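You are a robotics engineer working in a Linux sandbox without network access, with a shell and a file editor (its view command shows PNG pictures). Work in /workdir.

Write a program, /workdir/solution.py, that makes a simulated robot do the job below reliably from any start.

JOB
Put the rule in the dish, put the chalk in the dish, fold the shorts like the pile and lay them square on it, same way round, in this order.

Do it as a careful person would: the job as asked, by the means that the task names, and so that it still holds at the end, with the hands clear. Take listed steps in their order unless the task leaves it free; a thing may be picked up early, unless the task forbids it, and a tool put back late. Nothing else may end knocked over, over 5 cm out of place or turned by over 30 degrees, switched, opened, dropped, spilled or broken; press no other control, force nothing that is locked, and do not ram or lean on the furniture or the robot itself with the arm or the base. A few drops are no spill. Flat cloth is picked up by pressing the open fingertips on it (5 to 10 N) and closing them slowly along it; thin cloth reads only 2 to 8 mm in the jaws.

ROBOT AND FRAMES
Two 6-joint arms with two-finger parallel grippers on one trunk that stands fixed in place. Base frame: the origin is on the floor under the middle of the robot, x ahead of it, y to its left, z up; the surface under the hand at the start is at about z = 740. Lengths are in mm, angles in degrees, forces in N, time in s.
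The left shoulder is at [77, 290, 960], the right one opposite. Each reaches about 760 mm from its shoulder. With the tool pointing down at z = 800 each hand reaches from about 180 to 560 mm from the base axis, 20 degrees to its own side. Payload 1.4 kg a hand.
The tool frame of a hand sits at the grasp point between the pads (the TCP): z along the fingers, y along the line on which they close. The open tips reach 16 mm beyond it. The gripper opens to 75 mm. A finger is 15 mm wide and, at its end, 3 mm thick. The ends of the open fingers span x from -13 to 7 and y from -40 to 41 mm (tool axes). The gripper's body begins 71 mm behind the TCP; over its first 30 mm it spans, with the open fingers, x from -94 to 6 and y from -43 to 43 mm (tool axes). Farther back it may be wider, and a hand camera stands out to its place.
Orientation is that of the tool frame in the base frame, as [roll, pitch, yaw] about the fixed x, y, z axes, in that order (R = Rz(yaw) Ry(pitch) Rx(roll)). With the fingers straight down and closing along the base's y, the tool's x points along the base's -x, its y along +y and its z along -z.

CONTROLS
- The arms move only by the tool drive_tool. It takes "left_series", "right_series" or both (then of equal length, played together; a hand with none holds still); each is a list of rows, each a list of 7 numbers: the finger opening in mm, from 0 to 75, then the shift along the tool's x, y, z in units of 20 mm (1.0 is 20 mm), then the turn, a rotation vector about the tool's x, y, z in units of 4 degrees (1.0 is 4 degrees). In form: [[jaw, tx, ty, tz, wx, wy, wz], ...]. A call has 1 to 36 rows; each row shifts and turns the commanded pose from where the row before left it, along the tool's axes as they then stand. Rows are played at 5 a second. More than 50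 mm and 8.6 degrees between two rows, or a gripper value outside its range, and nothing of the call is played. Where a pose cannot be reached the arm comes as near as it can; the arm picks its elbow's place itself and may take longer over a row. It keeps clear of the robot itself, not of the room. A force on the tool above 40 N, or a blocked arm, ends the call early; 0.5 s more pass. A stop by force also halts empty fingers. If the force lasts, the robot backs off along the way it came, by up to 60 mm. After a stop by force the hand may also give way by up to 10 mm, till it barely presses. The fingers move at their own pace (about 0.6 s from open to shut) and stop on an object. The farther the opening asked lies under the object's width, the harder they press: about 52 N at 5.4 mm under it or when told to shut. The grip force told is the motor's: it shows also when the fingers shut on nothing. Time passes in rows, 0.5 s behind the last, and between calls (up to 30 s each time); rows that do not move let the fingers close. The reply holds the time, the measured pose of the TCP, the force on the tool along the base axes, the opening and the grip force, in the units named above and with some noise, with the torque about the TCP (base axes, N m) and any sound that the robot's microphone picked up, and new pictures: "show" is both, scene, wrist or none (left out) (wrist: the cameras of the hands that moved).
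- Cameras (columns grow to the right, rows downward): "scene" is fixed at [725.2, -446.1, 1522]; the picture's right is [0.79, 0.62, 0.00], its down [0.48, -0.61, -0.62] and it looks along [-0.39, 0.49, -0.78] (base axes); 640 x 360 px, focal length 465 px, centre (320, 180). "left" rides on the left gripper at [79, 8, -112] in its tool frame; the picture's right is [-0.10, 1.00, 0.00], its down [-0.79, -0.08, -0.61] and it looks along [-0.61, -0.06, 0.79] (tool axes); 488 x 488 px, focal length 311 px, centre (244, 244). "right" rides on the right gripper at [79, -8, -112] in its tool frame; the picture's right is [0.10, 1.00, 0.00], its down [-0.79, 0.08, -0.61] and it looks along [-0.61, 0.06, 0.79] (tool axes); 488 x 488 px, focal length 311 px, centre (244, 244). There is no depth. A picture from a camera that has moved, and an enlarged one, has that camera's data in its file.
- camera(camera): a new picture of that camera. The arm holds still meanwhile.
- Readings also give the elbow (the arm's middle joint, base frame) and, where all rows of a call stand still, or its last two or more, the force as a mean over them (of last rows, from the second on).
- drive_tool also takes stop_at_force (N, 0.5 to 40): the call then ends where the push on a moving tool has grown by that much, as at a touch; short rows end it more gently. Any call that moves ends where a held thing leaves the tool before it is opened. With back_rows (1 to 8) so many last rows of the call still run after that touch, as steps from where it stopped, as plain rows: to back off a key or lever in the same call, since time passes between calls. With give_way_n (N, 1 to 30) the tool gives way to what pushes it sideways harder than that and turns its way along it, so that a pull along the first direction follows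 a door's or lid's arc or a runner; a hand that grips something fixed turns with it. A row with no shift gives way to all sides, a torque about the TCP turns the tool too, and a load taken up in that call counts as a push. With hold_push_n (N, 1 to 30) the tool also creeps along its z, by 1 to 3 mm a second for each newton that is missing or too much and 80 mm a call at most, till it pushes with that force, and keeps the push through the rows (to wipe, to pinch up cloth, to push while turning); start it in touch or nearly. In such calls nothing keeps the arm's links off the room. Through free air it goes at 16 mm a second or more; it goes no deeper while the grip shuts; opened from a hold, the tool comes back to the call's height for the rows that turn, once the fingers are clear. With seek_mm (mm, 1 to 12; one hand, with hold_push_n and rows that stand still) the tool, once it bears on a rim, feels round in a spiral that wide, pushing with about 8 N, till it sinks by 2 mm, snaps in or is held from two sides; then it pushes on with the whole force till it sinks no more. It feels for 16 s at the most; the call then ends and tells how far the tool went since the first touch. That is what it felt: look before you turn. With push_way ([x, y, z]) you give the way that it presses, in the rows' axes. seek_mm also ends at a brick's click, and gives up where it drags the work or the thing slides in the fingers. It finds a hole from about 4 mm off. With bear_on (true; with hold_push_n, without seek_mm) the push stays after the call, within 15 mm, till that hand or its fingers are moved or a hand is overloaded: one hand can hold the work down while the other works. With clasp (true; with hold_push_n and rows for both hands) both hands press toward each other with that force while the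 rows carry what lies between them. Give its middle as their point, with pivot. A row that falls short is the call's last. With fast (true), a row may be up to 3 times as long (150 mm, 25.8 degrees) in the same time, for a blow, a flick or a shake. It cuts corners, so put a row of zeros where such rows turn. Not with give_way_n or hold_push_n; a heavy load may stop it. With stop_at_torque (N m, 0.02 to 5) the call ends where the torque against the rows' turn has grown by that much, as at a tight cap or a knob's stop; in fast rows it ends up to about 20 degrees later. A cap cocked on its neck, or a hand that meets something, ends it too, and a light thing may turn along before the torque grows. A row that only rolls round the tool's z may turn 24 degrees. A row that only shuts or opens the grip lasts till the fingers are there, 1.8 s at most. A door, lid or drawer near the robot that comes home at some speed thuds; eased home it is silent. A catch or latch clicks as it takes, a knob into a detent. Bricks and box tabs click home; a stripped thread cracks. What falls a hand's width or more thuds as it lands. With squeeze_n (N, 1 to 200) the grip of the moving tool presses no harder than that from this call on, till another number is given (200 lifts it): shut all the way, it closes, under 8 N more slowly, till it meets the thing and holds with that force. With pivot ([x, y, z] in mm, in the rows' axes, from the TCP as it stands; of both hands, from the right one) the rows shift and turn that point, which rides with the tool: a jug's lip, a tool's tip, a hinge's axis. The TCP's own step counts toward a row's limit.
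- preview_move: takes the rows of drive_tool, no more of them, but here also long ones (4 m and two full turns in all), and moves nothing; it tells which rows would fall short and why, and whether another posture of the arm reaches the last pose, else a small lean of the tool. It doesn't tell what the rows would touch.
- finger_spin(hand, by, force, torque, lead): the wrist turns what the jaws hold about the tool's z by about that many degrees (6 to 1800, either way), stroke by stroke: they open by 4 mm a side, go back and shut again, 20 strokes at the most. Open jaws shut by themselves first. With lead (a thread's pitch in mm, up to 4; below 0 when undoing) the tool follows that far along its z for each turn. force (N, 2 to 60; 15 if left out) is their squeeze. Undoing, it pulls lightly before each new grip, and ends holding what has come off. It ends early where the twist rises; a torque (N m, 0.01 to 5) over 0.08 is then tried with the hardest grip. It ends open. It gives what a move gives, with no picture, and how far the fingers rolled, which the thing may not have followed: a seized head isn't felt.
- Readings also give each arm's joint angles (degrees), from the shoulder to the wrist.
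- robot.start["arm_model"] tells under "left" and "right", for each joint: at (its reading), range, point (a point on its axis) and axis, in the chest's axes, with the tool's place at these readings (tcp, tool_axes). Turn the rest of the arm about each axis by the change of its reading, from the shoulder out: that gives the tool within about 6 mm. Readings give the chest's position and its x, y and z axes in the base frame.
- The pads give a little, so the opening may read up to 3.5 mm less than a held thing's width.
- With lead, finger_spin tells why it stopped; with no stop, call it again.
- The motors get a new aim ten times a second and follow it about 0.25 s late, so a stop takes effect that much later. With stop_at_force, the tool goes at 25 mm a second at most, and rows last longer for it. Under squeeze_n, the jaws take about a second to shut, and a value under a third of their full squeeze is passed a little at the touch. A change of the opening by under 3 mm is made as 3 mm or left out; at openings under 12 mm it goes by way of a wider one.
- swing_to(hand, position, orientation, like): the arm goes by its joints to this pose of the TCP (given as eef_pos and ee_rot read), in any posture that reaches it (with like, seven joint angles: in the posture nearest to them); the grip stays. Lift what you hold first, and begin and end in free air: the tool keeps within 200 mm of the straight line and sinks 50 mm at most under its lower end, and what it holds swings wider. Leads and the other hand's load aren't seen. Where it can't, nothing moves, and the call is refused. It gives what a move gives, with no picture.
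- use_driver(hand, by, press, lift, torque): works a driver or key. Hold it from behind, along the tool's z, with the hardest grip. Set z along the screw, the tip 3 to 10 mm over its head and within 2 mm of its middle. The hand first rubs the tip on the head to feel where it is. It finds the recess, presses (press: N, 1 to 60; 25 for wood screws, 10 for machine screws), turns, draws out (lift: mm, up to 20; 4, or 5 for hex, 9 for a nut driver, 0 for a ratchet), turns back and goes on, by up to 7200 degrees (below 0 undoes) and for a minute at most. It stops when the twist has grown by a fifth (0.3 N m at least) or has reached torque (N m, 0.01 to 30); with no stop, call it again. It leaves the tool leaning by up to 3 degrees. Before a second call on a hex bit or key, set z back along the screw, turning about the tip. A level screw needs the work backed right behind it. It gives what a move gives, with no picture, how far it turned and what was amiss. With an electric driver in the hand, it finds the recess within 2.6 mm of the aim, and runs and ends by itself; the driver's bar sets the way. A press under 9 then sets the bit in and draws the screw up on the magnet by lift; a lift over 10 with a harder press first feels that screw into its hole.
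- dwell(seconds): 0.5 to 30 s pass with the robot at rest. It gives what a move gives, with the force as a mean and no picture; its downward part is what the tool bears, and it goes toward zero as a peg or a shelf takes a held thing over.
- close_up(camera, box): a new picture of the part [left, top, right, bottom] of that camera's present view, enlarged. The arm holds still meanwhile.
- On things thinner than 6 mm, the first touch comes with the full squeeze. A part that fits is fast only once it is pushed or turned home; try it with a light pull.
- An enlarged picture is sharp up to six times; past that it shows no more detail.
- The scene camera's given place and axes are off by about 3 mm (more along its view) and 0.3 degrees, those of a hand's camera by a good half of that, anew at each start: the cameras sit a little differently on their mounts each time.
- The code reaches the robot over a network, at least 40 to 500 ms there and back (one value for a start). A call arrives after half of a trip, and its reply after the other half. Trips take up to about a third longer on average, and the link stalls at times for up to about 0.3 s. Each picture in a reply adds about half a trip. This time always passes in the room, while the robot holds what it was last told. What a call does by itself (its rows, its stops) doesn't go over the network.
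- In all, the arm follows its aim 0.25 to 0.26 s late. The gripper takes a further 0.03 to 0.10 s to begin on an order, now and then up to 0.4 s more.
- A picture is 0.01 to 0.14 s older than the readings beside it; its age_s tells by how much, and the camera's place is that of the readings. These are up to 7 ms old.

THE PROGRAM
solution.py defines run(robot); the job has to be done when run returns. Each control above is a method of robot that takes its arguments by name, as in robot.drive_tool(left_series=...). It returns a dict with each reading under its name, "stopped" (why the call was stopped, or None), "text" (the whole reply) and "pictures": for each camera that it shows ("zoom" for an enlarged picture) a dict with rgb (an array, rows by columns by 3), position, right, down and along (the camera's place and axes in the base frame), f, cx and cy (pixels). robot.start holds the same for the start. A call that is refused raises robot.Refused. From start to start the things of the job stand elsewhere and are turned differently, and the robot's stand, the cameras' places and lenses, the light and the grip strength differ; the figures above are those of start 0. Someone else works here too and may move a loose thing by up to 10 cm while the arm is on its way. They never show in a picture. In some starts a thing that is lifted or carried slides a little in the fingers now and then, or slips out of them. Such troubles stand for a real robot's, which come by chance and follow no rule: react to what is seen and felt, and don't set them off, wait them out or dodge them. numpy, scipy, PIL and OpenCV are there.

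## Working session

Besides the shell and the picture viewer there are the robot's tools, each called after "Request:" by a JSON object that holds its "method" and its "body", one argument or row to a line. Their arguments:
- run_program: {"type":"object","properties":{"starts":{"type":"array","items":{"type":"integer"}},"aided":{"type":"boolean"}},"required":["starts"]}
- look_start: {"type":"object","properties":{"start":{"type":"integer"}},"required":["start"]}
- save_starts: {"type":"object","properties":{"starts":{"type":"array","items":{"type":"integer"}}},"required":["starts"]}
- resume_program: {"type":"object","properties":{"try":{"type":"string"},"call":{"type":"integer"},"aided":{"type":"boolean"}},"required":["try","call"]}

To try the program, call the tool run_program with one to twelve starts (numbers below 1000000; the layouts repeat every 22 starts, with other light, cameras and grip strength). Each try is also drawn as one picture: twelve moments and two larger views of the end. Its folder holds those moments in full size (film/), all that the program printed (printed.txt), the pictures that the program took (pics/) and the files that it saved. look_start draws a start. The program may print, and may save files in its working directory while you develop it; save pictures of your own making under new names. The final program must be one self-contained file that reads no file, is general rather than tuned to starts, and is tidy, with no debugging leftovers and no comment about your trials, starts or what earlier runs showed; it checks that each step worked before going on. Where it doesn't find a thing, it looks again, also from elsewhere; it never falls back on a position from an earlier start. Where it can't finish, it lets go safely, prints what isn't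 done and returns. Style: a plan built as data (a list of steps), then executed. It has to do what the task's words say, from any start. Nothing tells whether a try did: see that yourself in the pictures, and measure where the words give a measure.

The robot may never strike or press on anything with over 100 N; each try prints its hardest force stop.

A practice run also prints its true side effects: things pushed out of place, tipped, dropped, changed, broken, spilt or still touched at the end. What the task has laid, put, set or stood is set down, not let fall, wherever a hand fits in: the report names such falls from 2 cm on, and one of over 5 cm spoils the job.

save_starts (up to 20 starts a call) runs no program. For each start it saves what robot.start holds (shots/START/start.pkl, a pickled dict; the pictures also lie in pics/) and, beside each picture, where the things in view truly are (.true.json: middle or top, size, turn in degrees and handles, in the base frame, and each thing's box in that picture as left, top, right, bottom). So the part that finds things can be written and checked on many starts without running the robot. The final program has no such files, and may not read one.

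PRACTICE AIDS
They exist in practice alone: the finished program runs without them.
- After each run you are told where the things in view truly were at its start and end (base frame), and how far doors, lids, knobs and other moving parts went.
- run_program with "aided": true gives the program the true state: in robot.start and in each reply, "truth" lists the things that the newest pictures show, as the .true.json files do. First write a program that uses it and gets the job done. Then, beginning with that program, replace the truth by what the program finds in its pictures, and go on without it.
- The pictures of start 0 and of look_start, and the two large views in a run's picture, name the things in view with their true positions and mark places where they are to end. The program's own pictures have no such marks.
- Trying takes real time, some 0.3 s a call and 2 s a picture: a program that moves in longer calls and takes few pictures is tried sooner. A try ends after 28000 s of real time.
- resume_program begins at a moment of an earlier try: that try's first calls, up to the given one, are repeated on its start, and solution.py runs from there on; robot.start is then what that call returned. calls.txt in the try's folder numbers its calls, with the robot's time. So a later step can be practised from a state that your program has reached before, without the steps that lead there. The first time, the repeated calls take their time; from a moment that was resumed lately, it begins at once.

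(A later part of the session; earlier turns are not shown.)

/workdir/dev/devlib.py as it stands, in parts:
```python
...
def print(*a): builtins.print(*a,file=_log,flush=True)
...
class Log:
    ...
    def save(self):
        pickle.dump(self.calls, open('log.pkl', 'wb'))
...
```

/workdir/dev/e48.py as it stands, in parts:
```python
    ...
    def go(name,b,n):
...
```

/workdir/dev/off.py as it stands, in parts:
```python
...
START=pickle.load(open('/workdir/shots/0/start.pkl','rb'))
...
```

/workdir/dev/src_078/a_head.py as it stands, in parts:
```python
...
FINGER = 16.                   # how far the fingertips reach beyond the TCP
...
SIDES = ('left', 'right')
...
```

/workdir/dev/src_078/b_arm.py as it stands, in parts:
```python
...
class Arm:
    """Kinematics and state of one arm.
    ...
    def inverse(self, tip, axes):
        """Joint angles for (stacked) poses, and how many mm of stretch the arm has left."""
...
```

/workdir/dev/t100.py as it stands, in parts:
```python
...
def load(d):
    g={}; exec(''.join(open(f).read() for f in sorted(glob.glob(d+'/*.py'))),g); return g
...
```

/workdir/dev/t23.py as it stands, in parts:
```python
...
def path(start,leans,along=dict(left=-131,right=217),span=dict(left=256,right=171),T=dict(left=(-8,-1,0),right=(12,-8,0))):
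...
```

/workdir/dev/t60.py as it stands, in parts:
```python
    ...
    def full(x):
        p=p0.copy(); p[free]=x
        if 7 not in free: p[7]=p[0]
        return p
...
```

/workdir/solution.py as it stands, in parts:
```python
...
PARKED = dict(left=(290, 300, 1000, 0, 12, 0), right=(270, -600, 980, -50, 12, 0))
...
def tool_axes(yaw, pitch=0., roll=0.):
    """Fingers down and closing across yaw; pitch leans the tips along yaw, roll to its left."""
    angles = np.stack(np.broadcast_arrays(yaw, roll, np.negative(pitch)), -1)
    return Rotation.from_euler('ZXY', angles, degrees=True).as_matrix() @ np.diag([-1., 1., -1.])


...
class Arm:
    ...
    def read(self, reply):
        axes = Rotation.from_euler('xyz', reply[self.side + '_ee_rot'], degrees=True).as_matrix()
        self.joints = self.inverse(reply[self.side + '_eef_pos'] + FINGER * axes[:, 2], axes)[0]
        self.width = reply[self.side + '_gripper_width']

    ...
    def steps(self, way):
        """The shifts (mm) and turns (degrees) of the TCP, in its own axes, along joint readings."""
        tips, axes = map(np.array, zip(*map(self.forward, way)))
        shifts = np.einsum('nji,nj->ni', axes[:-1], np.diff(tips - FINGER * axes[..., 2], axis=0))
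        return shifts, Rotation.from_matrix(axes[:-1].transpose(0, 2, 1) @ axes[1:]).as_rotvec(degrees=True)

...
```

```bash
cd /workdir && python3 - <<'EOF'
s=open('dev/e48.py').read()
i=s.index("    go('up'")
s=s[:i]+"""    go('up',qa,12)
    for n in (8,11,15,22):
        go('0>.3',Q(.3),n); go('.3>0',Q(0),n)
    go('0>.1',Q(.1),4); go('.1>.3',Q(.3),3); go('.3>.15',Q(.15),2); go('.15>.45',Q(.45),5); go('.45>.2',Q(.2),4); go('.2>.5',Q(.5),5)
    go('.5>.2',Q(.2),3); go('.2>.5',Q(.5),3); go('.5>.3',Q(.3),2); go('.3>.6',Q(.6),3);go('.6>1',Q(1),5)
"""
open('dev/e49.py','w').write(s)
EOF
cat src/*.py dev/e49.py > solution.py
```

```text
(no output)
```

Request:
{"method": "resume_program", "body": {
  "try": "runs/079_start533",
  "call": 81,
  "aided": true
}}

```text
start 533: the program ran to its end; ended at 318 s after 60 calls; force stops 0; side effects: crew chalk is still touched; picture: runs/086_start533/film.png
truly, at the start (base frame, mm): rule middle [437.0, 162.0, 751.0], turned -77.0 degrees; crew dish top [287.0, 146.0, 744.0], turned -92.0 degrees; chalk middle [559.0, 124.0, 751.0], turned 128.0 degrees; work shorts middle [468.0, -310.0, 743.0], its own corners (two of the hem, then the upper outer ends) [[259.0, 27.0, 746.0], [203.0, -605.0, 746.0], [691.0, -529.0, 747.0], [725.0, -137.0, 751.0]], the middle of its top edge [709.0, -331.0, 742.0], 100% lying open; dish middle [287.0, 146.0, 754.0], turned -92.0 degrees
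truly, at the end (base frame, mm): rule middle [283.0, 125.0, 755.0], turned -3.0 degrees; crew dish top [286.0, 146.0, 744.0], turned -92.0 degrees; chalk middle [288.0, 176.0, 850.0], turned 177.0 degrees; work shorts middle [468.0, -310.0, 743.0], its own corners (two of the hem, then the upper outer ends) [[259.0, 27.0, 746.0], [203.0, -605.0, 746.0], [691.0, -529.0, 747.0], [725.0, -137.0, 751.0]], the middle of its top edge [709.0, -331.0, 742.0], 100% lying open; dish middle [286.0, 146.0, 754.0], turned -92.0 degrees; folded shorts middle [495.0, -812.0, 764.0], turned -82.0 degrees; folded shorts middle [477.0, -812.0, 748.0], turned -84.0 degrees
up 12 175.1 [21.2, 72.8, 0.0, 16.4, 79.2, 86.8, -36.3] dev [-21.   7. -23.] rest [  4.  -4. -14.]
0>.3 8 182.4 [22.9, 55.3, 0.0, 45.4, 72.3, 88.6, -20.6] dev [-26.  10. -25.] rest [ -1.  -5. -17.]
.3>0 8 189.6 [21.3, 72.2, 0.0, 16.7, 80.1, 87.5, -35.1] dev [ 27. -10.  31.] rest [ -8.  -2. -18.]
0>.3 11 197.6 [22.8, 55.6, 0.0, 45.5, 72.5, 88.5, -20.4] dev [-47.  19. -40.] rest [ -0.  -5. -17.]
.3>0 11 205.4 [21.4, 72.3, 0.0, 18.4, 80.1, 87.8, -35.0] dev [ 34. -13.  41.] rest [-12.  -1. -20.]
0>.3 15 214.1 [22.9, 55.8, 0.0, 45.8, 73.3, 88.7, -20.3] dev [-28.  11. -25.] rest [ -1.  -4. -18.]
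.3>0 15 223.1 [21.4, 71.3, 0.0, 19.9, 78.3, 87.7, -35.4] dev [ 8. -3.  9.] rest [-10.  -2. -18.]
0>.3 22 233.2 [22.9, 56.1, 0.0, 45.3, 73.4, 88.7, -20.1] dev [-2.  0. -2.] rest [ -2.  -4. -18.]
.3>0 22 243.2 [21.4, 72.2, 0.0, 18.8, 79.6, 87.7, -35.2] dev [ 2. -1.  2.] rest [-13.  -1. -20.]
0>.1 4 249.7 [21.8, 66.5, 0.0, 26.9, 77.1, 87.8, -31.6] dev [-14.   5. -12.] rest [ -7.  -1. -18.]
.1>.3 3 256.0 [22.9, 55.5, 0.0, 45.1, 72.8, 88.4, -20.6] dev [-26.  11. -23.] rest [ -1.  -5. -16.]
.3>.15 2 262.0 [22.3, 64.9, 0.0, 29.9, 77.1, 88.4, -26.3] dev [16. -7. 19.] rest [ -5.  -4. -18.]
.15>.45 5 268.6 [23.4, 47.6, 0.0, 59.0, 70.4, 89.6, -12.8] dev [-21.   9. -14.] rest [ -0.  -6. -21.]
.45>.2 4 275.1 [22.3, 60.9, 0.0, 35.3, 75.4, 89.1, -23.9] dev [10. -4. 10.] rest [ -2.  -5. -19.]
.2>.5 5 281.7 [23.9, 44.3, 0.0, 64.4, 69.2, 89.8, -9.7] dev [-6.  3. -6.] rest [ -0.  -6. -20.]
.5>.2 3 288.0 [22.5, 61.6, 0.0, 35.0, 75.6, 89.2, -23.4] dev [16. -6. 19.] rest [ -3.  -6. -19.]
.2>.5 3 294.2 [23.8, 44.4, 0.0, 64.2, 68.8, 89.8, -10.1] dev [-21.  10. -16.] rest [ -0.  -6. -20.]
.5>.3 2 300.2 [23.1, 55.8, 0.0, 43.8, 73.1, 89.7, -17.9] dev [ 5. -2.  6.] rest [ -1.  -6. -19.]
.3>.6 3 306.5 [24.5, 37.9, 0.0, 74.8, 66.8, 90.4, -4.5] dev [-4.  2. -4.] rest [ -1.  -7. -20.]
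.6>1 5 313.1 [26.1, 14.6, 0.0, 114.4, 55.3, 93.2, 17.3] dev [-1. -0. -1.] rest [ -0.  -8. -20.]
```

```bash
cd /workdir && cat src/f_cloth.py src/g_pile.py
```

```text
# ---------------------------------------------------------------- folding

# A place of the left side seam, how far the hand is turned there, and where that part of the shorts lies.
Grip = namedtuple('Grip', 'along yaw frame')


def pinch(hands, side, force, highest):
    """Presses the open fingertips on cloth, unless they land on something higher, and closes them along it."""
    hands.touch(side, force)
    if hands.pose(side).tip[2] > highest:
        return False
    hands.grip(side, 0, 5, squeeze_n=20, **hands.pressing(side, force))
    return hands.holds(side)


def carry(hands, stations, step):
    """Moves hands that hold cloth through stations (a pose for each), and makes sure that they still do."""
    sides = list(stations[0])
    for pace in (step, step / 2, step / 2):
        stopped = hands.move({side: [station[side] for station in stations] for side in sides}, pace)
        if not all(hands.holds(side, .3) for side in sides):
            raise Failed('the cloth has slipped out of the fingers')
        if not stopped:
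            return
        gaps = [sum(norm(station[side].tip - hands.pose(side).tip) for side in sides) for station in stations]
        stations = stations[np.argmin(gaps):]
    raise Failed('the cloth is held back')


def stroke(hands, side, start, shift):
    """Slides cloth over the table, by pressing open fingertips on it at the frame start."""
    pose = hands.arms[side].reach(raised(start.origin, TABLE + 18), start.angle, jaw=75, level=20.)
    hands.travel(**{side: backed(pose, 30, 60)})
    hands.settle(**{side: pose})
    goal = hands.pose(side).tip[:2] + shift
    hands.touch(side, 8)
    for _ in range(4):
        rest = goal - hands.pose(side).tip[:2]
        if rest @ shift < 3 * norm(shift):
            break
        hands.move({side: [shifted(hands.aimed(side), rest)]}, 6., **hands.pressing(side, 8))
    hands.move({side: [Pose(hands.pose(side).tip + 10 * UP, hands.aimed(side).axes, None)]}, 15.)
    hands.withdraw(side)


def seam_place(job, side, inset=0.):
    """The frame at the place of the left side seam that a hand is to take, or that far within."""
    along, yaw, frame = job.grips[side]
    return frame.moved(along, job.shorts.side(along), yaw).moved(v=-inset)


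def locate_grip(job, side, sights, off):
    """Fits a grip to its corner of the shorts, which is off by about that much, and keeps it in the hand's reach."""
    shorts, frame = job.shorts, job.grips[side].frame
    best = dict(left=shorts.hem + 55, right=shorts.waist - 72)[side]
    near = norm(shorts.points - [best, shorts.side(best)]) < 150
    frame = track(sights, frame, [(shorts.points[near], shorts.normals[near])], TABLE + 4, first_gate=off + 15,
                  trust=(off, off, off / 6))[0]
    for along, yaw in product(np.arange(best, 0, -4 * np.sign(best)), (0, 10, 20)):
        job.grips[side] = Grip(along, yaw, frame)
        place = seam_place(job, side, 10)
        lean = job.hands.arms[side].lean(raised(place.origin, TABLE + 18), place.angle, 30, -2,
                                         level=30., floor=TABLE + 28)
        if lean and lean[1] <= 0:
            return


def gap_to_dish(job):
    """How far the dish stands from the place of the left hand."""
    rim = seam_place(job, 'left').local(border(job, DISH))
    return rim[np.abs(rim[:, 0]) < 25, 1].min(initial=np.inf)


def make_room(job):
    """Finds the shorts anew, and slides them till both hands can get at their left side seam."""
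    hands, shorts = job.hands, job.shorts
    for _ in range(7):
        hands.park(*SIDES)
        sights = look_at_corners(hands, job.frame.world(shorts.points))
        job.frame = track(sights, job.frame, [(shorts.points, shorts.normals)], TABLE + 4, first_gate=110)[0]
        job.places[DISH] = spot(sights, DISH) or job.places[DISH]
        for side in SIDES:
            job.grips[side] = Grip(0., 0., job.frame)
            locate_grip(job, side, sights, 30.)
        too_far, gap = shorts.waist - 112 - job.grips['right'].along, gap_to_dish(job)
        if too_far > 0:
            stroke(hands, 'left', job.frame.moved(-30, 75), -min(.6 * too_far + 10, 80) * job.frame.u)
        elif gap < FINGER_ROOM:
            stroke(hands, 'right', job.frame.moved(10, -70), (gap - FINGER_ROOM - 12) * job.frame.v)
        else:
            return
    raise Failed('the hands find no room at the side of the shorts')


def take_edge(job, side, pitch):
    """Pinches up the left side seam. Tells how much cloth there is between the grip and the middle line."""
    hands = job.hands
    for more in (0, 0, 0, 11, 11):
        opening, depth = 56 + more, EDGE_BITE[side] + more

        def above():
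            place = seam_place(job, side, depth - opening / 2)
            return hands.arms[side].reach(raised(place.origin, TABLE + 18), place.angle, pitch, -2, opening,
                                          level=30., floor=TABLE + 28)

        hands.travel(**{side: backed(above(), 30, 70, 75)})
        locate_grip(job, side, hands.look(side), 12.)
        hands.settle(**{side: above()})
        if pinch(hands, side, 7, TABLE + 14):
            hands.move({side: [backed(hands.aimed(side), 0, 25)]}, rest=2)
            if hands.holds(side, 1.5):
                return job.shorts.side(job.grips[side].along) - depth
        hands.grip(side, opening)
        hands.withdraw(side)
    raise Failed(f'the {side} hand gets no hold of the shorts')


def fold_lengthwise(job):
    """Lays the left half over the right half, by its side seam."""
    hands, shorts = job.hands, job.shorts
    span = {side: take_edge(job, side, pitch) for side, pitch in zip(SIDES, (-5, 30))}
    slack = dict(left=(-9, 5, 0), right=(13, -1, 0))

    def grips(frame, places, left_roll, *right_lean):
        """The poses of both hands, at places (shift along the seam, v, height) in a frame."""
        tips = {side: raised(frame.world([job.grips[side].along + u, v]), TABLE + height)
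                for side, (u, v, height) in places.items()}
        return {side: hands.arms[side].reach(tips[side], frame.angle + yaw, pitch, roll, short=100)
                for side, (yaw, pitch, roll) in zip(SIDES, ((0, 2, left_roll), right_lean))}

    def lifted(out, up, slope):
        """Both grips in one plane of that slope, the left one at these parts of its span."""
        way = np.array([0, np.cos(np.radians(slope)), np.sin(np.radians(slope))])
        return {side: span['left'] * np.array([0, out, up]) - (span['left'] - span[side]) * way for side in SIDES}

    def over(part):
        """That part of the way from above the middle line down to the right side seam."""
        arc = (1 + .4 * part * (1 - part)) * np.array([0, -part, 1 - part])
        return {side: (span[side] - 8) * arc + part * np.array(slack[side]) + 20 * UP for side in SIDES}

    # Lifting the seam slides the shorts to the left, where the left hand can follow them down again.
    # The right hand is turned outward meanwhile, so that the seam cannot catch on its camera.
    goal = Frame(*FOLDING_PLACE)
    midway = Frame((job.frame.origin + goal.origin) / 2, (job.frame.angle + goal.angle) / 2)
    carry(hands, [grips(job.frame, lifted(1, .36, 20), -10, 18, 30, 0),
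                  grips(midway, lifted(.85, .71, 45), -35, 24, 30, 0),
                  grips(goal, lifted(.63, .95, 62), -50, 28, 30, 0)], 30.)
    carry(hands, [grips(goal, over(part), -65, 28, 30, -5) for part in (0, .25, .5)], 25.)
    job.frame = track(hands.look(*SIDES, 'scene'), goal, [shorts.right_half()], TABLE + 4, first_gate=70)[0]
    carry(hands, [grips(job.frame, over(.75), -64, 24, 32, -15), grips(job.frame, over(1), -62, 20, 36, -25)], 15.)
    landing = grips(job.frame, over(1), -62, job.grips['right'].yaw + 4, 40, -25)
    hands.settle(**landing)

    # The strip that was in the jaws stands up: the open fingers stroke it outward and flat.
    lower_finger = dict(left=TABLE + 17, right=TABLE + 22)
    opened = {side: Pose(raised(pose.tip[:2], lower_finger[side] + 15 * abs(pose.axes[2, 1])), pose.axes, 30)
              for side, pose in landing.items()}
    hands.settle(**opened)
    hands.move({side: [shifted(pose, -70 * job.frame.v), shifted(pose, -80 * job.frame.v, 30)]
                for side, pose in opened.items()}, 12.)
    hands.withdraw(*SIDES)
    hands.park(*SIDES)


def locate_halved(job):
    """Finds where the halved shorts lie, and makes sure that they are halved."""
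    hands, shorts = job.hands, job.shorts
    sights = []
    for side, target, offset in (('right', [-120, -260], [60, 0]), ('right', [220, -170], [-120, -20]),
                                 ('left', [180, -20], [-100, 20]), ('left', [-100, -40], [40, 20])):
        sights += hands.look_at(side, raised(job.frame.world(target), TABLE), raised(offset @ job.frame.axes, 340))
        if target[0] * (side == 'right' or -1) > 0:
            hands.park(side)
    job.frame = track(sights, job.frame, [shorts.right_half()], TABLE + 4, first_gate=90)[0]
    outline = next((job.frame.local(patch) for patch in patches(sights, TABLE + 8)
                    if job.frame.local(patch.mean(0))[1] > -shorts.width), np.zeros((1, 2)))
    box = np.array([outline.min(0), outline.max(0)])
    if np.abs(box - [[shorts.hem, -shorts.width], [shorts.waist, 0]]).max() > 50:
        raise Failed('the shorts do not lie folded in half')


def make_way(job):
    """Slides the halved shorts away from the pile, if they lie too near it to be towed onto it."""
    lack = TOW_ROOM + job.frame.local(job.pile.frame.origin)[1]
    if lack > 0:
        stroke(job.hands, 'left', job.frame.moved(120, -60), (lack + 50) * job.frame.v)
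        job.hands.park('left')
        job.frame = job.frame.moved(0, .75 * (lack + 50), (lack + 50) / 10)
        locate_halved(job)


def fold_across(job):
    """Lifts the halved shorts by the crease till the legs hang, and lays them back on their legs."""
    hands, shorts, frame = job.hands, job.shorts, job.frame
    crease = shorts.waist - job.pile.length + 12
    legs = crease - shorts.hem
    places = dict(left=(crease + 3, -40), right=(crease - 3, 30 - shorts.side(crease)))
    pitch = dict(left=32, right=12)

    def grips(ahead, height, roll, jaw=None):
        return {side: hands.arms[side].reach(raised(frame.moved(u=ahead).world(places[side]), TABLE + height),
                                             frame.angle - 87, pitch[side], roll, jaw, level=1 + 20 * (roll == 0))
                for side in SIDES}

    hands.travel(**grips(0, 90, 0, 75))
    hands.settle(**grips(0, 28, 0))
    for side in SIDES:
        for _ in range(3):
            if pinch(hands, side, 12, TABLE + 30):
                break
            hands.grip(side, 75)
            hands.settle(**{side: grips(0, 28, 0)[side]})
        else:
            raise Failed(f'the {side} hand gets no hold of the crease')
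    carry(hands, [grips(ahead * legs, height * legs, roll)
                  for ahead, height, roll in ((.14, .3, 10), (.54, .7, 40), (.92, 1.06, 65))], 20.)
    carry(hands, [grips(ahead * legs, height * legs, roll)
                  for ahead, height, roll in ((.92, .93, 65), (.7, .75, 65), (.44, .5, 60), (.09, .14, 55))], 15.)
    hands.move(dict(left=[backed(hands.aimed('left'), 0, 5, 40)]), rest=3)
    hands.withdraw('left')
    # A first short pull takes up the slack for the tow.
    carry(hands, [dict(right=shifted(hands.aimed('right'), [-20, -20] @ frame.axes))], 15.)
    job.frame = frame.moved(shorts.waist - 25, -20)


# ---------------------------------------------------------------- the pile
# Folded shorts have their frame where spine and waistband meet; u and v point away from them.

Pile = namedtuple('Pile', 'frame length top')


def straight_edges(shorts, spine=230):
    """That much of the spine of folded shorts, and the edge of their waistband."""
    return [straight([-spine, 0], [-12, 0]), straight([0, -12], [0, 12 - shorts.side(shorts.waist - 15)])]


def measure_pile(job):
    """Finds the pile: where its top pair lies, which way round, and how long it is folded."""
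    hands, height, sights = job.hands, TABLE + 24, []

    def outline():
        return next((patch for patch in patches(sights, height)
                     if job.frame.local(patch.mean(0))[1] < -job.shorts.width - 50), None)

    for target in ((430, -750), (430, -600), (620, -700), (280, -820)):
        sights += hands.look_at('right', raised(target, height), [-130, 30, 380])
        if outline() is not None:
            break
    else:
        raise Failed('the pile is not to be seen')
    for way in np.array([[1, 1], [1, -1], [-1, -1], [-1, 1]]):
        corner = outline()[(outline() @ way).argmax()]
        sights += hands.look_at('right', raised(corner - 40 * way, height), raised([-60, 40] - 50 * way, 360))
    middle, _, angle = cv2.minAreaRect(outline().astype(np.float32))
    # The folded pair leaves one corner of its rectangle empty: beside the waistband, away from the spine.
    frame = min((Frame(middle, wrap(angle + turn)) for turn in range(0, 360, 90)),
                key=lambda frame: (frame.local(outline()) @ [1, -1]).max())
    if abs(wrap(frame.angle - job.frame.angle)) > 45:
        raise Failed('the pile is turned too far for the shorts to be laid on it the same way round')
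    frame = frame.moved(*frame.local(outline()).max(0))
    for edge, offset in (([-130, -30], [-30, -100]), ([-30, -90], [-140, 0]), ([-40, -40], [-100, -90])):
        sights += hands.look_at('right', raised(frame.world(edge), height), raised(offset @ frame.axes, 330))
    frame, _, height = track(sights, frame, straight_edges(job.shorts), height - 4, rise=1.5, least_slope=.05)
    local = frame.local(outline())
    job.pile = Pile(frame.moved(3, 6, 1.3), 3 - np.median(local[outward(local)[:, 0] < -.9, 0]), height + 11)


def watch_folded(job, slant, trust, above=340):
    """Brings the frame of the towed shorts up to date, and tells how unsure it is.

    They swing more than they stretch, so trust is given along and across their diagonal of this slant.
    """
    hands, diagonal = job.hands, Frame([0, 0], slant)
    target, base = job.frame.world([-50, -60]), hands.arms['left'].base
    place = base + (target - base) * min(560 / norm(target - base), .9)
    sights = hands.look_at('left', raised(target, TABLE), raised(place - target, above)) + hands.look('scene')
    edges = [tuple(map(diagonal.local, edge)) for edge in straight_edges(job.shorts, 150)]
    frame, unsure, _ = track(sights, job.frame.moved(turn=slant), edges, TABLE + 9, doubt=4., rise=3., trust=trust)
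    job.frame = frame.moved(turn=-slant)
    return unsure


def locate_folded(job):
    """Finds the folded shorts, and makes sure that they are as long as those on the pile."""
    tip = job.hands.pose('right').tip
    for above in (340, 440, 260):
        unsure = watch_folded(job, heading(-job.frame.local(tip)), (40., 40., 5.), above)
        if unsure[:2].max() < 15 and abs(28 - job.frame.local(tip)[0] - job.pile.length) < 40:
            return
    raise Failed('the shorts do not lie folded like the pile')


def plan_tow(start, angle, grip, goal, base):
    """The way of a grip that tows folded shorts like a trailer into the goal frame: its points and their turn.

    grip is the place of the grip in the frame of the shorts. The pull sways to either side to steer them,
    but a wide sway, or one toward the end, warps them more than it turns them.
    """
    corners = np.array([[0, 0], [-280, 0], [-280, -290], [0, -200]])
    progress = np.linspace(goal.local(start)[1], grip[1], 31)
    climb = np.diff(np.interp(progress, [-145, -65], [TRAILER_CLIMB, 0]))
    late = np.interp(progress[1:], [-230, -170], [1, 0])
    steering = np.interp(progress[1:], [-185, -150], [.78, 1])

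    def tow(choice):
        length, sways = choice[0] / 30, np.interp(np.linspace(0, 4, 30), range(5), choice[1:])
        aside = np.sin(np.radians(sways))
        turns = climb + steering * np.degrees(length * aside / (1 + .8 * aside ** 2) / TRAILER_LENGTH)
        pulls = np.radians(angle + np.cumsum(turns) - turns / 2 + heading(grip) + TRAILER_SKEW + sways)
        points = start + length * np.cumsum(np.c_[np.cos(pulls), np.sin(pulls)], axis=0)
        return points, angle + np.cumsum(turns), sways

    def faults(choice):
        points, angles, sways = tow(choice)
        misses = Frame(points[-1], angles[-1]).world(corners - grip) - goal.world(corners)
        u, v = goal.local(points).T
        foul = np.maximum(HEM_CLEARANCE - u, 0) * np.interp(v, [-70, -30, 10, 50], [0, 1, 1, 0])
        return np.r_[misses.ravel(), foul / 4, np.maximum(norm(points - base) - TOW_REACH, 0) / 2,
                     choice[1:] / 14, np.diff(choice[1:]) / 20, late * sways * np.sqrt(choice[0]) / 90]

    first = np.r_[norm(goal.world(grip) - start) + 1, np.zeros(5)]
    return tow(least_squares(faults, first, bounds=([0] + [-55] * 5, [2000] + [55] * 5), x_scale=10.).x)[:2]


def tow_station(job, point, angle):
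    """The pose of the towing hand at a point of its way: high enough to lift the crease over the pile's edge."""
    height = np.interp(-job.pile.frame.local(point)[1], [-190, -40, 120, 230],
                       [TABLE + 28, TABLE + 95, TABLE + 95, job.pile.top + 28])
    return dict(right=job.hands.arms['right'].reach(raised(point, height), angle - 88, 12, 55,
                                                    short=40, floor=height + 10, room=5))


def lay_on_pile(job):
    """Tows the folded shorts by the outer end of their crease up onto the pile, stretch by stretch."""
    hands, pile, swing = job.hands, job.pile.frame, 0.
    tip, base = hands.pose('right').tip, hands.arms['right'].base
    grips = [job.frame.local(tip)]
    stretch = norm(pile.world([-250, -250]) - base)
    aim = pile.moved(*(np.interp(stretch, list(TOW_AIMS), part) for part in zip(*TOW_AIMS.values())))
    for _ in range(20):
        swing = max(swing, wrap(job.frame.angle - pile.angle))
        slant = heading(-np.mean(grips, 0))
        grip = Frame([0, 0], slant).world([-norm(np.mean(grips, 0)) - 4, 0])
        points, angles = plan_tow(tip[:2], heading(job.frame.origin - tip[:2]) - slant, grip,
                                  aim.moved(v=-TOW_WARP * swing), base)
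        pace = norm(points[1] - points[0])
        is_last = pace * len(points) < 70
        end = (len(points) if is_last else int(min(70 / pace, len(points) / 2))) - 1
        stations = [tow_station(job, points[index], angles[index]) for index in range(end, -1, -int(20 / pace) - 1)]
        carry(hands, stations[::-1], 22.)
        if is_last:
            hands.settle(**stations[0])
            hands.move(dict(right=[backed(hands.aimed('right'), 0, 5, 40)]), rest=3)
            hands.withdraw('right')
            hands.park(*SIDES)
            return
        tip = hands.pose('right').tip
        angle = heading(Frame(points[end], angles[end]).world(-grip) - tip[:2]) - slant
        drawn_up = max(tip[2] - TABLE - 50, 0) / 2      # lifted cloth spans less ground
        job.frame = Frame(tip[:2], angle).moved(*grip * (drawn_up / norm(grip) - 1))
        if norm(job.frame.origin - pile.origin) > 110:
            watch_folded(job, slant, (8., 10., 3.))
            if tip[2] < TABLE + 45:
                grips.append(job.frame.local(tip))
    raise Failed('the shorts do not get onto the pile')


def check_pile(job):
    """Makes sure that the shorts lie square on the pile. Seen aslant across them, their edges hide those below."""
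    pile, height, sights = job.pile.frame, job.pile.top + 14, []
    for edge, offset in (([-130, -40], [0, -200]), ([-40, -100], [-200, 0]), ([-60, -60], [-170, -170])):
        sights += job.hands.look_at('right', raised(pile.world(edge), height), raised(offset @ pile.axes, 260))
    job.hands.park('right')
    frame, unsure, _ = track(sights, pile, straight_edges(job.shorts), height, rise=3., least_slope=.4)
    job.frame = frame.moved(6, 4, 1.5)      # seen so, the edges seem to lie this far within
    spine, waistband = (pile.local(job.frame.world(points)) for points, _ in straight_edges(job.shorts))
    overhang = np.r_[spine[:, 1], waistband[:, 0]]
    if unsure[:2].max() > 15 or overhang.min() < -29 or overhang.max() > 19:
        raise Failed('the shorts do not lie square on the pile')
```

```bash
cd /workdir && cat runs/079_start531/pics/063_left.json 2>/dev/null | head -c 900; ls runs/079_start531/pics | head -5; cat > dev/t102.py <<'EOF'
exec(open('/workdir/dev/off.py').read())
import json
arms={s:Arm(START,s) for s in SIDES}
print(arms['left'].links, np.degrees(arms['left'].limits), np.degrees(arms['left'].zeros), arms['left'].senses)
for run in sorted(glob.glob('runs/079_start5[34]*')):
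    out=[]
    for f in sorted(glob.glob(run+'/pics/*.json')):
        n,side=os.path.basename(f)[:-5].split('_')[:2]
        if side not in SIDES: continue
        j=json.load(open(f))
        s=1 if side=='left' else -1
        Rt=np.array([[-.10*s,1,0],[-.79,-.08*s,-.61],[-.61,-.06*s,.79]]).T
        Rw=np.array([j['right'],j['down'],j['along']]).T
        ax=Rotation.from_matrix(Rw@np.linalg.inv(Rt)).as_matrix()
        tip=np.array(j['position'])-ax@[79,8*s,-112]+FINGER*ax[:,2]
        q,st=arms[side].inverse(tip,ax)
        e=np.degrees(2*np.arccos(1-st/arms[side].links[:2].sum()))
        if e<50: out.append('%s%s:%d'%(n,side[0],e))
    print(run[-3:],n,' '.join(out))
EOF
python3 dev/t102.py
```

```text
{"position": [202.4, 169.5, 1067.8], "right": [-0.4865, 0.8559, -0.1755], "down": [0.7404, 0.5104, 0.4373], "along": [0.4639, 0.0828, -0.882], "f": 310.6, "cx": 244.0, "cy": 244.0, "age_s": 0.026}000_left.json
000_left.png
000_right.json
000_right.png
000_scene.json
[264.  252.2  74. ] [[-148.  173.]
 [ -88.  118.]
 [   2.  175.]
 [ -88.   88.]
 [   2.  178.]
 [-118.  118.]] [ -0.   -0.   13.8 -13.7  90.   -0. ] [-1.  1.  1.  1.  1. -1.]
530 256 036r:42 053l:44 060r:32 092l:45 095l:26 117l:43 123r:33 136r:31 148r:34 163r:36 167l:46 173r:34 175r:31 179r:42 181r:49 183r:37 185r:41 187r:32 209l:30 213l:48 217l:36 221l:40 225l:43 229l:38 233l:46 237l:38 249r:31 251r:32 253r:40
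531 256 036r:42 053l:33 059r:44 067l:34 092l:34 114l:32 120r:44 133r:47 145r:33 159r:31 163l:41 171r:31 173r:47 175r:26 177r:48 179r:42 181r:40 183r:25 204l:28 208l:48 212l:33 216l:39 220l:43 224l:37 228l:31 232l:24 236l:27 249r:35 251r:35 253r:26
532 284 036r:41 053l:30 060r:34 090l:33 112l:28 118r:37 136l:28 142r:39 155r:32 167r:37 181r:33 184l:43 190r:29 192r:25 194r:39 197r:38 201r:40 203r:34 205r:43 225l:26 229l:48 233l:39 237l:28 241l:29 245l:25 249l:40 253l:41 257l:36 261l:39 265l:26 276r:47 278r:26 281r:29
533 167 036r:41 053l:27 059r:38 095l:21 111l:7 121l:6 131l:1 154l:32 166l:47
534 262 036r:39 052l:28 068l:45 090l:40 093l:33 135r:31 147r:28 161r:38 165l:42 173r:45 175r:29 177r:49 181r:45 183r:41 186r:38 206l:26 210l:48 214l:40 218l:31 222l:37 226l:33 230l:39 234l:35 238l:26 242l:41 255r:41 259r:45
535 281 036r:39 053l:46 059r:40 092l:29 114l:46 120r:41 136l:47 142r:46 166r:36 181r:33 185l:45 191r:30 193r:48 195r:19 197r:37 201r:39 203r:35 205r:27 226l:33 230l:27 234l:43 238l:49 242l:22 246l:49 250l:24 254l:22 258l:44 262l:28 273r:40 276r:43 278r:21
536 255 035r:42 051l:28 057r:33 090l:23 112l:49 118r:39 131r:35 143r:42 160r:45 163l:41 171r:32 173r:43 175r:35 179r:48 204l:48 208l:41 212l:36 216l:46 220l:27 224l:45 228l:28 232l:26 236l:46 248r:28 252r:45
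537 269 035r:40 051l:36 057r:46 094l:43 117l:42 123r:44 137r:42 152r:48 169r:48 172l:40 178r:33 180r:28 182r:24 184r:47 188r:40 191r:43 214l:35 218l:46 222l:41 226l:31 230l:37 234l:29 238l:30 242l:41 246l:30 250l:42 262r:27 264r:34 266r:30
538 270 035r:41 051l:36 057r:34 095l:38 098l:27 122l:35 128r:37 141r:33 154r:35 171r:33 174l:46 182r:40 184r:29 186r:42 190r:47 195r:27 215l:25 219l:46 223l:43 227l:32 231l:39 235l:32 239l:41 243l:42 247l:28 251l:39 262r:24 265r:32 267r:43
539 261 036r:41 053l:29 059r:48 068l:44 091l:24 114l:27 120r:49 145r:42 160r:44 164l:38 169r:25 176r:29 178r:47 180r:36 184r:35 205l:38 209l:29 213l:42 217l:48 221l:30 225l:41 229l:28 233l:37 237l:39 241l:26 254r:31 256r:46 258r:27
540 296 035r:40 057r:48 068l:49 090l:35 118r:47 142r:48 167r:39 181r:40 185l:48 190r:31 192r:30 195r:24 197r:35 199r:43 201r:39 203r:43 205r:29 225l:36 229l:32 233l:28 237l:46 241l:37 245l:40 249l:47 253l:40 257l:40 261l:28 265l:38 269l:33 273l:25 277l:22 288r:39 291r:38
```

```bash
cd /workdir && cat > dev/e50.py <<'EOF'
import pickle
def run(robot):
    np.set_printoptions(precision=1,suppress=True,linewidth=200)
    st=dict(robot.start)
    if 'arm_model' not in st:
        st['arm_model']=pickle.load(open('/workdir/shots/0/start.pkl','rb'))['arm_model']
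    for side in SIDES:
        arm=Arm(st,side); s_=1 if side=='left' else -1
        qa=np.radians([-20*s_,60,20,60,90,0]); 
        def conf(elbow,lean):
            tip=np.array([0,0,0.])
            return None
        r=robot.dwell(seconds=.5); arm.read(r)
        ax=tool_axes(-20*s_,0,0)
        def at(dist):
            tip=np.r_[arm.base+dist*np.array([np.cos(np.radians(-25*s_)),np.sin(np.radians(-25*s_))]),930]
            return arm.inverse(tip,ax)
        ds=np.arange(250,620,1.); st_=np.array([at(d)[1] for d in ds]); el=np.degrees(2*np.arccos(1-np.clip(st_,0,500)/arm.links[:2].sum()))
        Q=lambda e: at(ds[np.abs(el-e).argmin()])[0]
        cur=[arm.joints]
        def grey(r): return cv2.GaussianBlur(cv2.cvtColor(r['pictures'][side]['rgb'],cv2.COLOR_RGB2GRAY).astype(np.float32)[20:260,40:450],(0,0),1.5)
        def go(name,b,n,look=True):
            a=cur[0]; cur[0]=b
            way=np.array([a*(1-p)+b*p for p in np.linspace(0,1,n+1)])
            s,t=arm.steps(list(way))
            rows=np.c_[np.full(n,75),s/20,t/4].tolist()
            r=robot.drive_tool(**{side+'_series':rows})
            if not look: return
            A=grey(robot.camera(camera=side)); r2=robot.dwell(seconds=3); B=grey(robot.camera(camera=side))
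            fl=cv2.calcOpticalFlowFarneback(A.astype(np.uint8),B.astype(np.uint8),None,.5,5,31,5,7,1.5,0)
            g=np.hypot(*np.gradient(A)); m=g>np.percentile(g,92)
            print(side,name,n,r[side+'_joint angles'],'px',np.median(fl[m],0),'read',np.array(r[side+'_eef_pos'])-r2[side+'_eef_pos'])
        go('start',Q(100),25,False)
        go('100>25',Q(25),11); go('25>100',Q(100),11); go('100>35',Q(35),10); go('35>100',Q(100),10);go('100>18',Q(18),12); go('18>45',Q(45),5); go('45>110',Q(110),10,False)
        go('away',arm.inverse(np.array(PARKED[side][:3],float),tool_axes(*PARKED[side][3:]))[0],20,False)
EOF
cat src/*.py dev/e50.py > solution.py; sed -n 60,72p runs/079_start533/calls.txt; sed -n 1,5p runs/079_start538/calls.txt
```

```text
60 132.9 s drive_tool
61 133.3 s camera
62 135.7 s drive_tool
63 138.5 s drive_tool
64 141.2 s drive_tool
65 143.1 s drive_tool
66 145.1 s drive_tool
67 147.5 s drive_tool
68 147.9 s camera
69 149.3 s drive_tool
70 149.8 s camera
71 152.6 s drive_tool
72 153.0 s camera
1 3.6 s drive_tool
2 3.7 s camera
3 3.8 s camera
4 3.9 s camera
5 6.7 s drive_tool
```

Request:
{"method": "resume_program", "body": {
  "try": "runs/079_start533",
  "call": 1
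}}

```text
start 533: the program ran to its end; ended at 131 s after 56 calls; force stops 0; side effects: none; picture: runs/087_start533/film.png
truly, at the start (base frame, mm): rule middle [437.0, 162.0, 751.0], turned -77.0 degrees; crew dish top [287.0, 146.0, 744.0], turned -92.0 degrees; chalk middle [559.0, 124.0, 751.0], turned 128.0 degrees; work shorts middle [468.0, -310.0, 743.0], its own corners (two of the hem, then the upper outer ends) [[259.0, 27.0, 746.0], [203.0, -605.0, 746.0], [691.0, -529.0, 747.0], [725.0, -137.0, 751.0]], the middle of its top edge [709.0, -331.0, 742.0], 100% lying open; dish middle [287.0, 146.0, 754.0], turned -92.0 degrees
truly, at the end (base frame, mm): rule middle [437.0, 162.0, 751.0], turned -77.0 degrees; crew dish top [287.0, 146.0, 744.0], turned -92.0 degrees; chalk middle [559.0, 124.0, 751.0], turned 128.0 degrees; work shorts middle [468.0, -310.0, 743.0], its own corners (two of the hem, then the upper outer ends) [[259.0, 27.0, 746.0], [203.0, -605.0, 746.0], [691.0, -529.0, 747.0], [725.0, -137.0, 751.0]], the middle of its top edge [709.0, -331.0, 742.0], 100% lying open; dish middle [287.0, 146.0, 754.0], turned -92.0 degrees; folded shorts middle [495.0, -812.0, 764.0], turned -82.0 degrees; folded shorts middle [477.0, -812.0, 748.0], turned -84.0 degrees
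left 100>25 11 [24.6, 49.4, 0.0, 41.2, 87.7, 89.8, 3.4] px [0.1 0. ] read [ 0.8 -0.3  0.9]
left 25>100 11 [24.2, 5.0, 0.0, 106.9, 68.4, 89.8, 3.2] px [-0.1  0. ] read [-1.4  0.4  1.1]
left 100>35 10 [24.7, 44.3, 0.0, 50.1, 84.1, 89.8, 3.5] px [ 0.1 -0.1] read [ 0.9 -0.2 -0.1]
left 35>100 10 [24.0, 5.1, 0.0, 107.1, 68.1, 89.9, 3.2] px [-0.1  0. ] read [-1.8  0.2  0.4]
left 100>18 12 [24.8, 45.5, 0.0, 45.6, 87.6, 89.9, 3.6] px [ 0.1 -0.1] read [ 0.2  0.  -0.1]
left 18>45 5 [24.6, 34.3, 0.0, 65.5, 80.2, 89.9, 3.5] px [ 0.  -0.1] read [-0.4  0.2  0.3]
right 100>25 11 [25.2, 48.0, 0.0, 43.5, 87.5, 89.3, 4.3] px [ 0. -0.] read [ 0.4 -0.1 -0.1]
right 25>100 11 [25.0, 4.6, 0.0, 106.9, 69.2, 89.3, 4.1] px [0.  0.5] read [-1.3 -0.4  0.7]
right 100>35 10 [25.2, 43.4, 0.0, 51.2, 84.3, 89.3, 4.4] px [ 0.1 -0.1] read [ 1.3  0.4 -0.1]
right 35>100 10 [25.0, 4.9, 0.0, 106.5, 69.2, 89.3, 4.1] px [-0. -0.] read [-1.2 -0.7  1.2]
right 100>18 12 [25.2, 44.5, 0.0, 47.1, 87.6, 89.3, 4.5] px [ 0.1 -0.1] read [ 0.1  0.1 -0.1]
right 18>45 5 [25.1, 33.4, 0.0, 66.4, 80.9, 89.3, 4.4] px [ 0.1 -0.1] read [-1.1 -0.5  0.6]
```

Request:
{"method": "resume_program", "body": {
  "try": "runs/079_start538",
  "call": 1
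}}

```text
start 538: the program ran to its end; ended at 106 s after 56 calls; force stops 0; side effects: none; picture: runs/088_start538/film.png
truly, at the start (base frame, mm): rule middle [484.0, 188.0, 751.0], turned -86.0 degrees; crew dish top [304.0, 177.0, 744.0], turned -68.0 degrees; chalk middle [659.0, 54.0, 751.0], turned -69.0 degrees; work shorts middle [468.0, -260.0, 743.0], its own corners (two of the hem, then the upper outer ends) [[259.0, 77.0, 746.0], [203.0, -555.0, 746.0], [691.0, -479.0, 747.0], [725.0, -87.0, 751.0]], the middle of its top edge [709.0, -281.0, 742.0], 100% lying open; dish middle [304.0, 177.0, 754.0], turned -68.0 degrees
truly, at the end (base frame, mm): rule middle [484.0, 188.0, 751.0], turned -86.0 degrees; crew dish top [304.0, 177.0, 744.0], turned -68.0 degrees; chalk middle [659.0, 54.0, 751.0], turned -69.0 degrees; work shorts middle [468.0, -260.0, 743.0], its own corners (two of the hem, then the upper outer ends) [[259.0, 77.0, 746.0], [203.0, -555.0, 746.0], [691.0, -479.0, 747.0], [725.0, -87.0, 751.0]], the middle of its top edge [709.0, -281.0, 742.0], 100% lying open; dish middle [304.0, 177.0, 754.0], turned -68.0 degrees; folded shorts middle [522.0, -779.0, 764.0], turned -82.0 degrees; folded shorts middle [504.0, -779.0, 748.0], turned -85.0 degrees
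left 100>25 11 [24.3, 47.1, 0.0, 44.7, 87.6, 89.7, 4.6] px [-0.   0.7] read [0.6 0.1 0.2]
left 25>100 11 [24.2, 3.6, 0.0, 108.0, 69.4, 89.7, 4.6] px [-0.2 -2.2] read [-1.5  0.9  1.1]
left 100>35 10 [24.3, 42.0, 0.0, 53.6, 83.6, 89.7, 4.6] px [0.  0.9] read [ 1.4 -0.3 -0.3]
left 35>100 10 [24.3, 3.4, 0.0, 108.2, 69.3, 89.7, 4.6] px [-0.1 -2.3] read [-1.5  0.5  0.2]
left 100>18 12 [24.3, 46.2, 0.0, 45.5, 88.0, 89.7, 4.6] px [0.  1.6] read [ 1.3 -0.6  1.2]
left 18>45 5 [24.3, 34.2, 0.0, 66.1, 80.2, 89.7, 4.6] px [ 0.2 -0.9] read [-1.7  1.   0.4]
right 100>25 11 [24.5, 48.9, 0.0, 42.1, 87.9, 90.0, 3.9] px [-0.  1.] read [ 1.2  0.4 -0.6]
right 25>100 11 [24.1, 4.7, 0.0, 107.3, 68.5, 90.0, 3.9] px [ 0.  -1.6] read [-2.1 -0.7  0.5]
right 100>35 10 [24.5, 44.2, 0.0, 50.2, 84.3, 90.0, 4.0] px [-0.   1.2] read [ 1.4  0.7 -0.4]
right 35>100 10 [24.3, 4.7, 0.0, 107.2, 68.7, 90.0, 4.0] px [ 0.  -1.4] read [-2.  -0.9  0.8]
right 100>18 12 [24.5, 45.5, 0.0, 45.8, 87.8, 90.0, 4.0] px [-0.   0.3] read [ 0.5 -0.1  0.1]
right 18>45 5 [24.5, 34.3, 0.0, 65.5, 80.7, 90.0, 4.0] px [-0.2 -1. ] read [-0.7 -0.1  0.6]
```

```bash
cd /workdir && python3 - <<'EOF'
s=open('dev/e50.py').read()
s=s.replace("ax=tool_axes(-20*s_,0,0)","ax=tool_axes(-25*s_,15,0)").replace(",930]",",900]").replace("np.arange(250,620,1.)","np.arange(250,720,.25)")
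s=s.replace("el=np.degrees(2*np.arccos(1-np.clip(st_,0,500)/arm.links[:2].sum()))","el=np.degrees(2*np.arccos(1-np.clip(st_,0,500)/arm.links[:2].sum()))")
i=s.index("        go('100>25'"); j=s.index("        go('away'")
s=s[:i]+"""        for e in (25,20,15,8):
            go('100>%d'%e,Q(e),12); go('%d>100'%e,Q(100),12)
"""+s[j:]
s=s.replace("for side in SIDES:","for side in SIDES[:1]:")
open('dev/e51.py','w').write(s)
EOF
cat src/*.py dev/e51.py > solution.py
```

```text
(no output)
```

Request:
{"method": "resume_program", "body": {
  "try": "runs/079_start533",
  "call": 1
}}

```text
start 533: the program ran to its end; ended at 85 s after 35 calls; force stops 0; side effects: none; picture: runs/089_start533/film.png
truly, at the start (base frame, mm): rule middle [437.0, 162.0, 751.0], turned -77.0 degrees; crew dish top [287.0, 146.0, 744.0], turned -92.0 degrees; chalk middle [559.0, 124.0, 751.0], turned 128.0 degrees; work shorts middle [468.0, -310.0, 743.0], its own corners (two of the hem, then the upper outer ends) [[259.0, 27.0, 746.0], [203.0, -605.0, 746.0], [691.0, -529.0, 747.0], [725.0, -137.0, 751.0]], the middle of its top edge [709.0, -331.0, 742.0], 100% lying open; dish middle [287.0, 146.0, 754.0], turned -92.0 degrees
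truly, at the end (base frame, mm): rule middle [437.0, 162.0, 751.0], turned -77.0 degrees; crew dish top [287.0, 146.0, 744.0], turned -92.0 degrees; chalk middle [559.0, 124.0, 751.0], turned 128.0 degrees; work shorts middle [468.0, -310.0, 743.0], its own corners (two of the hem, then the upper outer ends) [[259.0, 27.0, 746.0], [203.0, -605.0, 746.0], [691.0, -529.0, 747.0], [725.0, -137.0, 751.0]], the middle of its top edge [709.0, -331.0, 742.0], 100% lying open; dish middle [287.0, 146.0, 754.0], turned -92.0 degrees; folded shorts middle [495.0, -812.0, 764.0], turned -82.0 degrees; folded shorts middle [477.0, -812.0, 748.0], turned -84.0 degrees
left 100>25 12 [25.1, 53.9, 0.0, 38.5, 70.7, 89.7, -0.4] px [-0.   0.5] read [ 1.8 -0.9  2. ]
left 25>100 12 [24.7, 4.9, 0.0, 113.9, 47.0, 89.6, -0.7] px [-0.  -0.1] read [-2.3  0.9 -0.1]
left 100>20 12 [25.1, 56.3, 0.0, 34.1, 73.1, 89.7, -0.4] px [0.1 5.5] read [0.6 0.3 1.4]
left 20>100 12 [24.8, 4.9, 0.0, 113.8, 46.6, 89.6, -0.7] px [-0.1  0.1] read [-0.5  0.1  0.2]
left 100>15 12 [25.2, 59.4, 0.0, 28.9, 75.9, 89.7, -0.4] px [0.4 3. ] read [ 2.6 -0.8  1.2]
left 15>100 12 [25.1, 4.7, 0.0, 113.9, 47.4, 89.7, -0.7] px [-0.1 -8.2] read [-3.2  1.5 -0.5]
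left 100>8 12 [25.1, 63.4, 0.0, 21.8, 79.4, 89.7, -0.4] px [0.  0.2] read [ 2.5 -0.7  0.1]
left 8>100 12 [24.9, 4.7, 0.0, 114.3, 46.8, 89.6, -0.7] px [0.4 0. ] read [-1.2  0.5 -1. ]
```

Request:
{"method": "resume_program", "body": {
  "try": "runs/079_start538",
  "call": 1
}}

```text
start 538: the program ran to its end; ended at 69 s after 35 calls; force stops 0; side effects: none; picture: runs/090_start538/film.png
truly, at the start (base frame, mm): rule middle [484.0, 188.0, 751.0], turned -86.0 degrees; crew dish top [304.0, 177.0, 744.0], turned -68.0 degrees; chalk middle [659.0, 54.0, 751.0], turned -69.0 degrees; work shorts middle [468.0, -260.0, 743.0], its own corners (two of the hem, then the upper outer ends) [[259.0, 77.0, 746.0], [203.0, -555.0, 746.0], [691.0, -479.0, 747.0], [725.0, -87.0, 751.0]], the middle of its top edge [709.0, -281.0, 742.0], 100% lying open; dish middle [304.0, 177.0, 754.0], turned -68.0 degrees
truly, at the end (base frame, mm): rule middle [484.0, 188.0, 751.0], turned -86.0 degrees; crew dish top [304.0, 177.0, 744.0], turned -68.0 degrees; chalk middle [659.0, 54.0, 751.0], turned -69.0 degrees; work shorts middle [468.0, -260.0, 743.0], its own corners (two of the hem, then the upper outer ends) [[259.0, 77.0, 746.0], [203.0, -555.0, 746.0], [691.0, -479.0, 747.0], [725.0, -87.0, 751.0]], the middle of its top edge [709.0, -281.0, 742.0], 100% lying open; dish middle [304.0, 177.0, 754.0], turned -68.0 degrees; folded shorts middle [522.0, -779.0, 764.0], turned -82.0 degrees; folded shorts middle [504.0, -779.0, 748.0], turned -85.0 degrees
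left 100>25 12 [24.7, 54.2, 0.0, 38.8, 71.0, 89.7, 0.2] px [-0.   0.9] read [ 1.8 -0.8  0.3]
left 25>100 12 [24.9, 5.1, 0.0, 113.6, 47.6, 89.7, 0.3] px [-0.1 -3. ] read [-1.9  0.9  0.1]
left 100>20 12 [24.7, 56.8, 0.0, 34.0, 73.3, 89.7, 0.2] px [0.1 1.3] read [ 1.7 -0.6  0.2]
left 20>100 12 [24.9, 5.2, 0.0, 113.3, 47.7, 89.7, 0.3] px [-0.4 -2.7] read [-1.5  0.8  0.3]
left 100>15 12 [24.7, 59.4, 0.0, 29.0, 75.5, 89.7, 0.2] px [0.  0.8] read [ 2.2 -1.3  0. ]
left 15>100 12 [24.9, 4.9, 0.0, 113.7, 47.8, 89.7, 0.3] px [-0.4 -4.3] read [-2.7  0.5 -0.1]
left 100>8 12 [24.7, 62.0, 0.0, 24.0, 78.1, 89.7, 0.2] px [0.  0.6] read [ 1.7 -0.9  0.1]
left 8>100 12 [24.8, 5.0, 0.0, 113.4, 48.0, 89.8, 0.3] px [-0.4 -3.9] read [-2.5  1.2  0.2]
```

```bash
cd /workdir && python3 - <<'EOF'
from PIL import Image
import glob,numpy as np
W=Image.new('RGB',(4*400,2*400))
for r,run in enumerate(('089_start533','090_start538')):
    fs=sorted(glob.glob(f'runs/{run}/pics/*_left.png'))[-8:]
    print(fs)
    for k in range(4):
        a=np.array(Image.open(fs[2*k]).convert('L')); b=np.array(Image.open(fs[2*k+1]).convert('L'))
        W.paste(Image.fromarray(np.dstack([a,b,b])).resize((400,400)),(k*400,r*400))
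W.save('view/s.png')
EOF
```

```text
['runs/089_start533/pics/026_left.png', 'runs/089_start533/pics/029_left.png', 'runs/089_start533/pics/031_left.png', 'runs/089_start533/pics/034_left.png', 'runs/089_start533/pics/036_left.png', 'runs/089_start533/pics/039_left.png', 'runs/089_start533/pics/041_left.png', 'runs/089_start533/pics/044_left.png']
['runs/090_start538/pics/026_left.png', 'runs/090_start538/pics/029_left.png', 'runs/090_start538/pics/031_left.png', 'runs/090_start538/pics/034_left.png', 'runs/090_start538/pics/036_left.png', 'runs/090_start538/pics/039_left.png', 'runs/090_start538/pics/041_left.png', 'runs/090_start538/pics/044_left.png']
```

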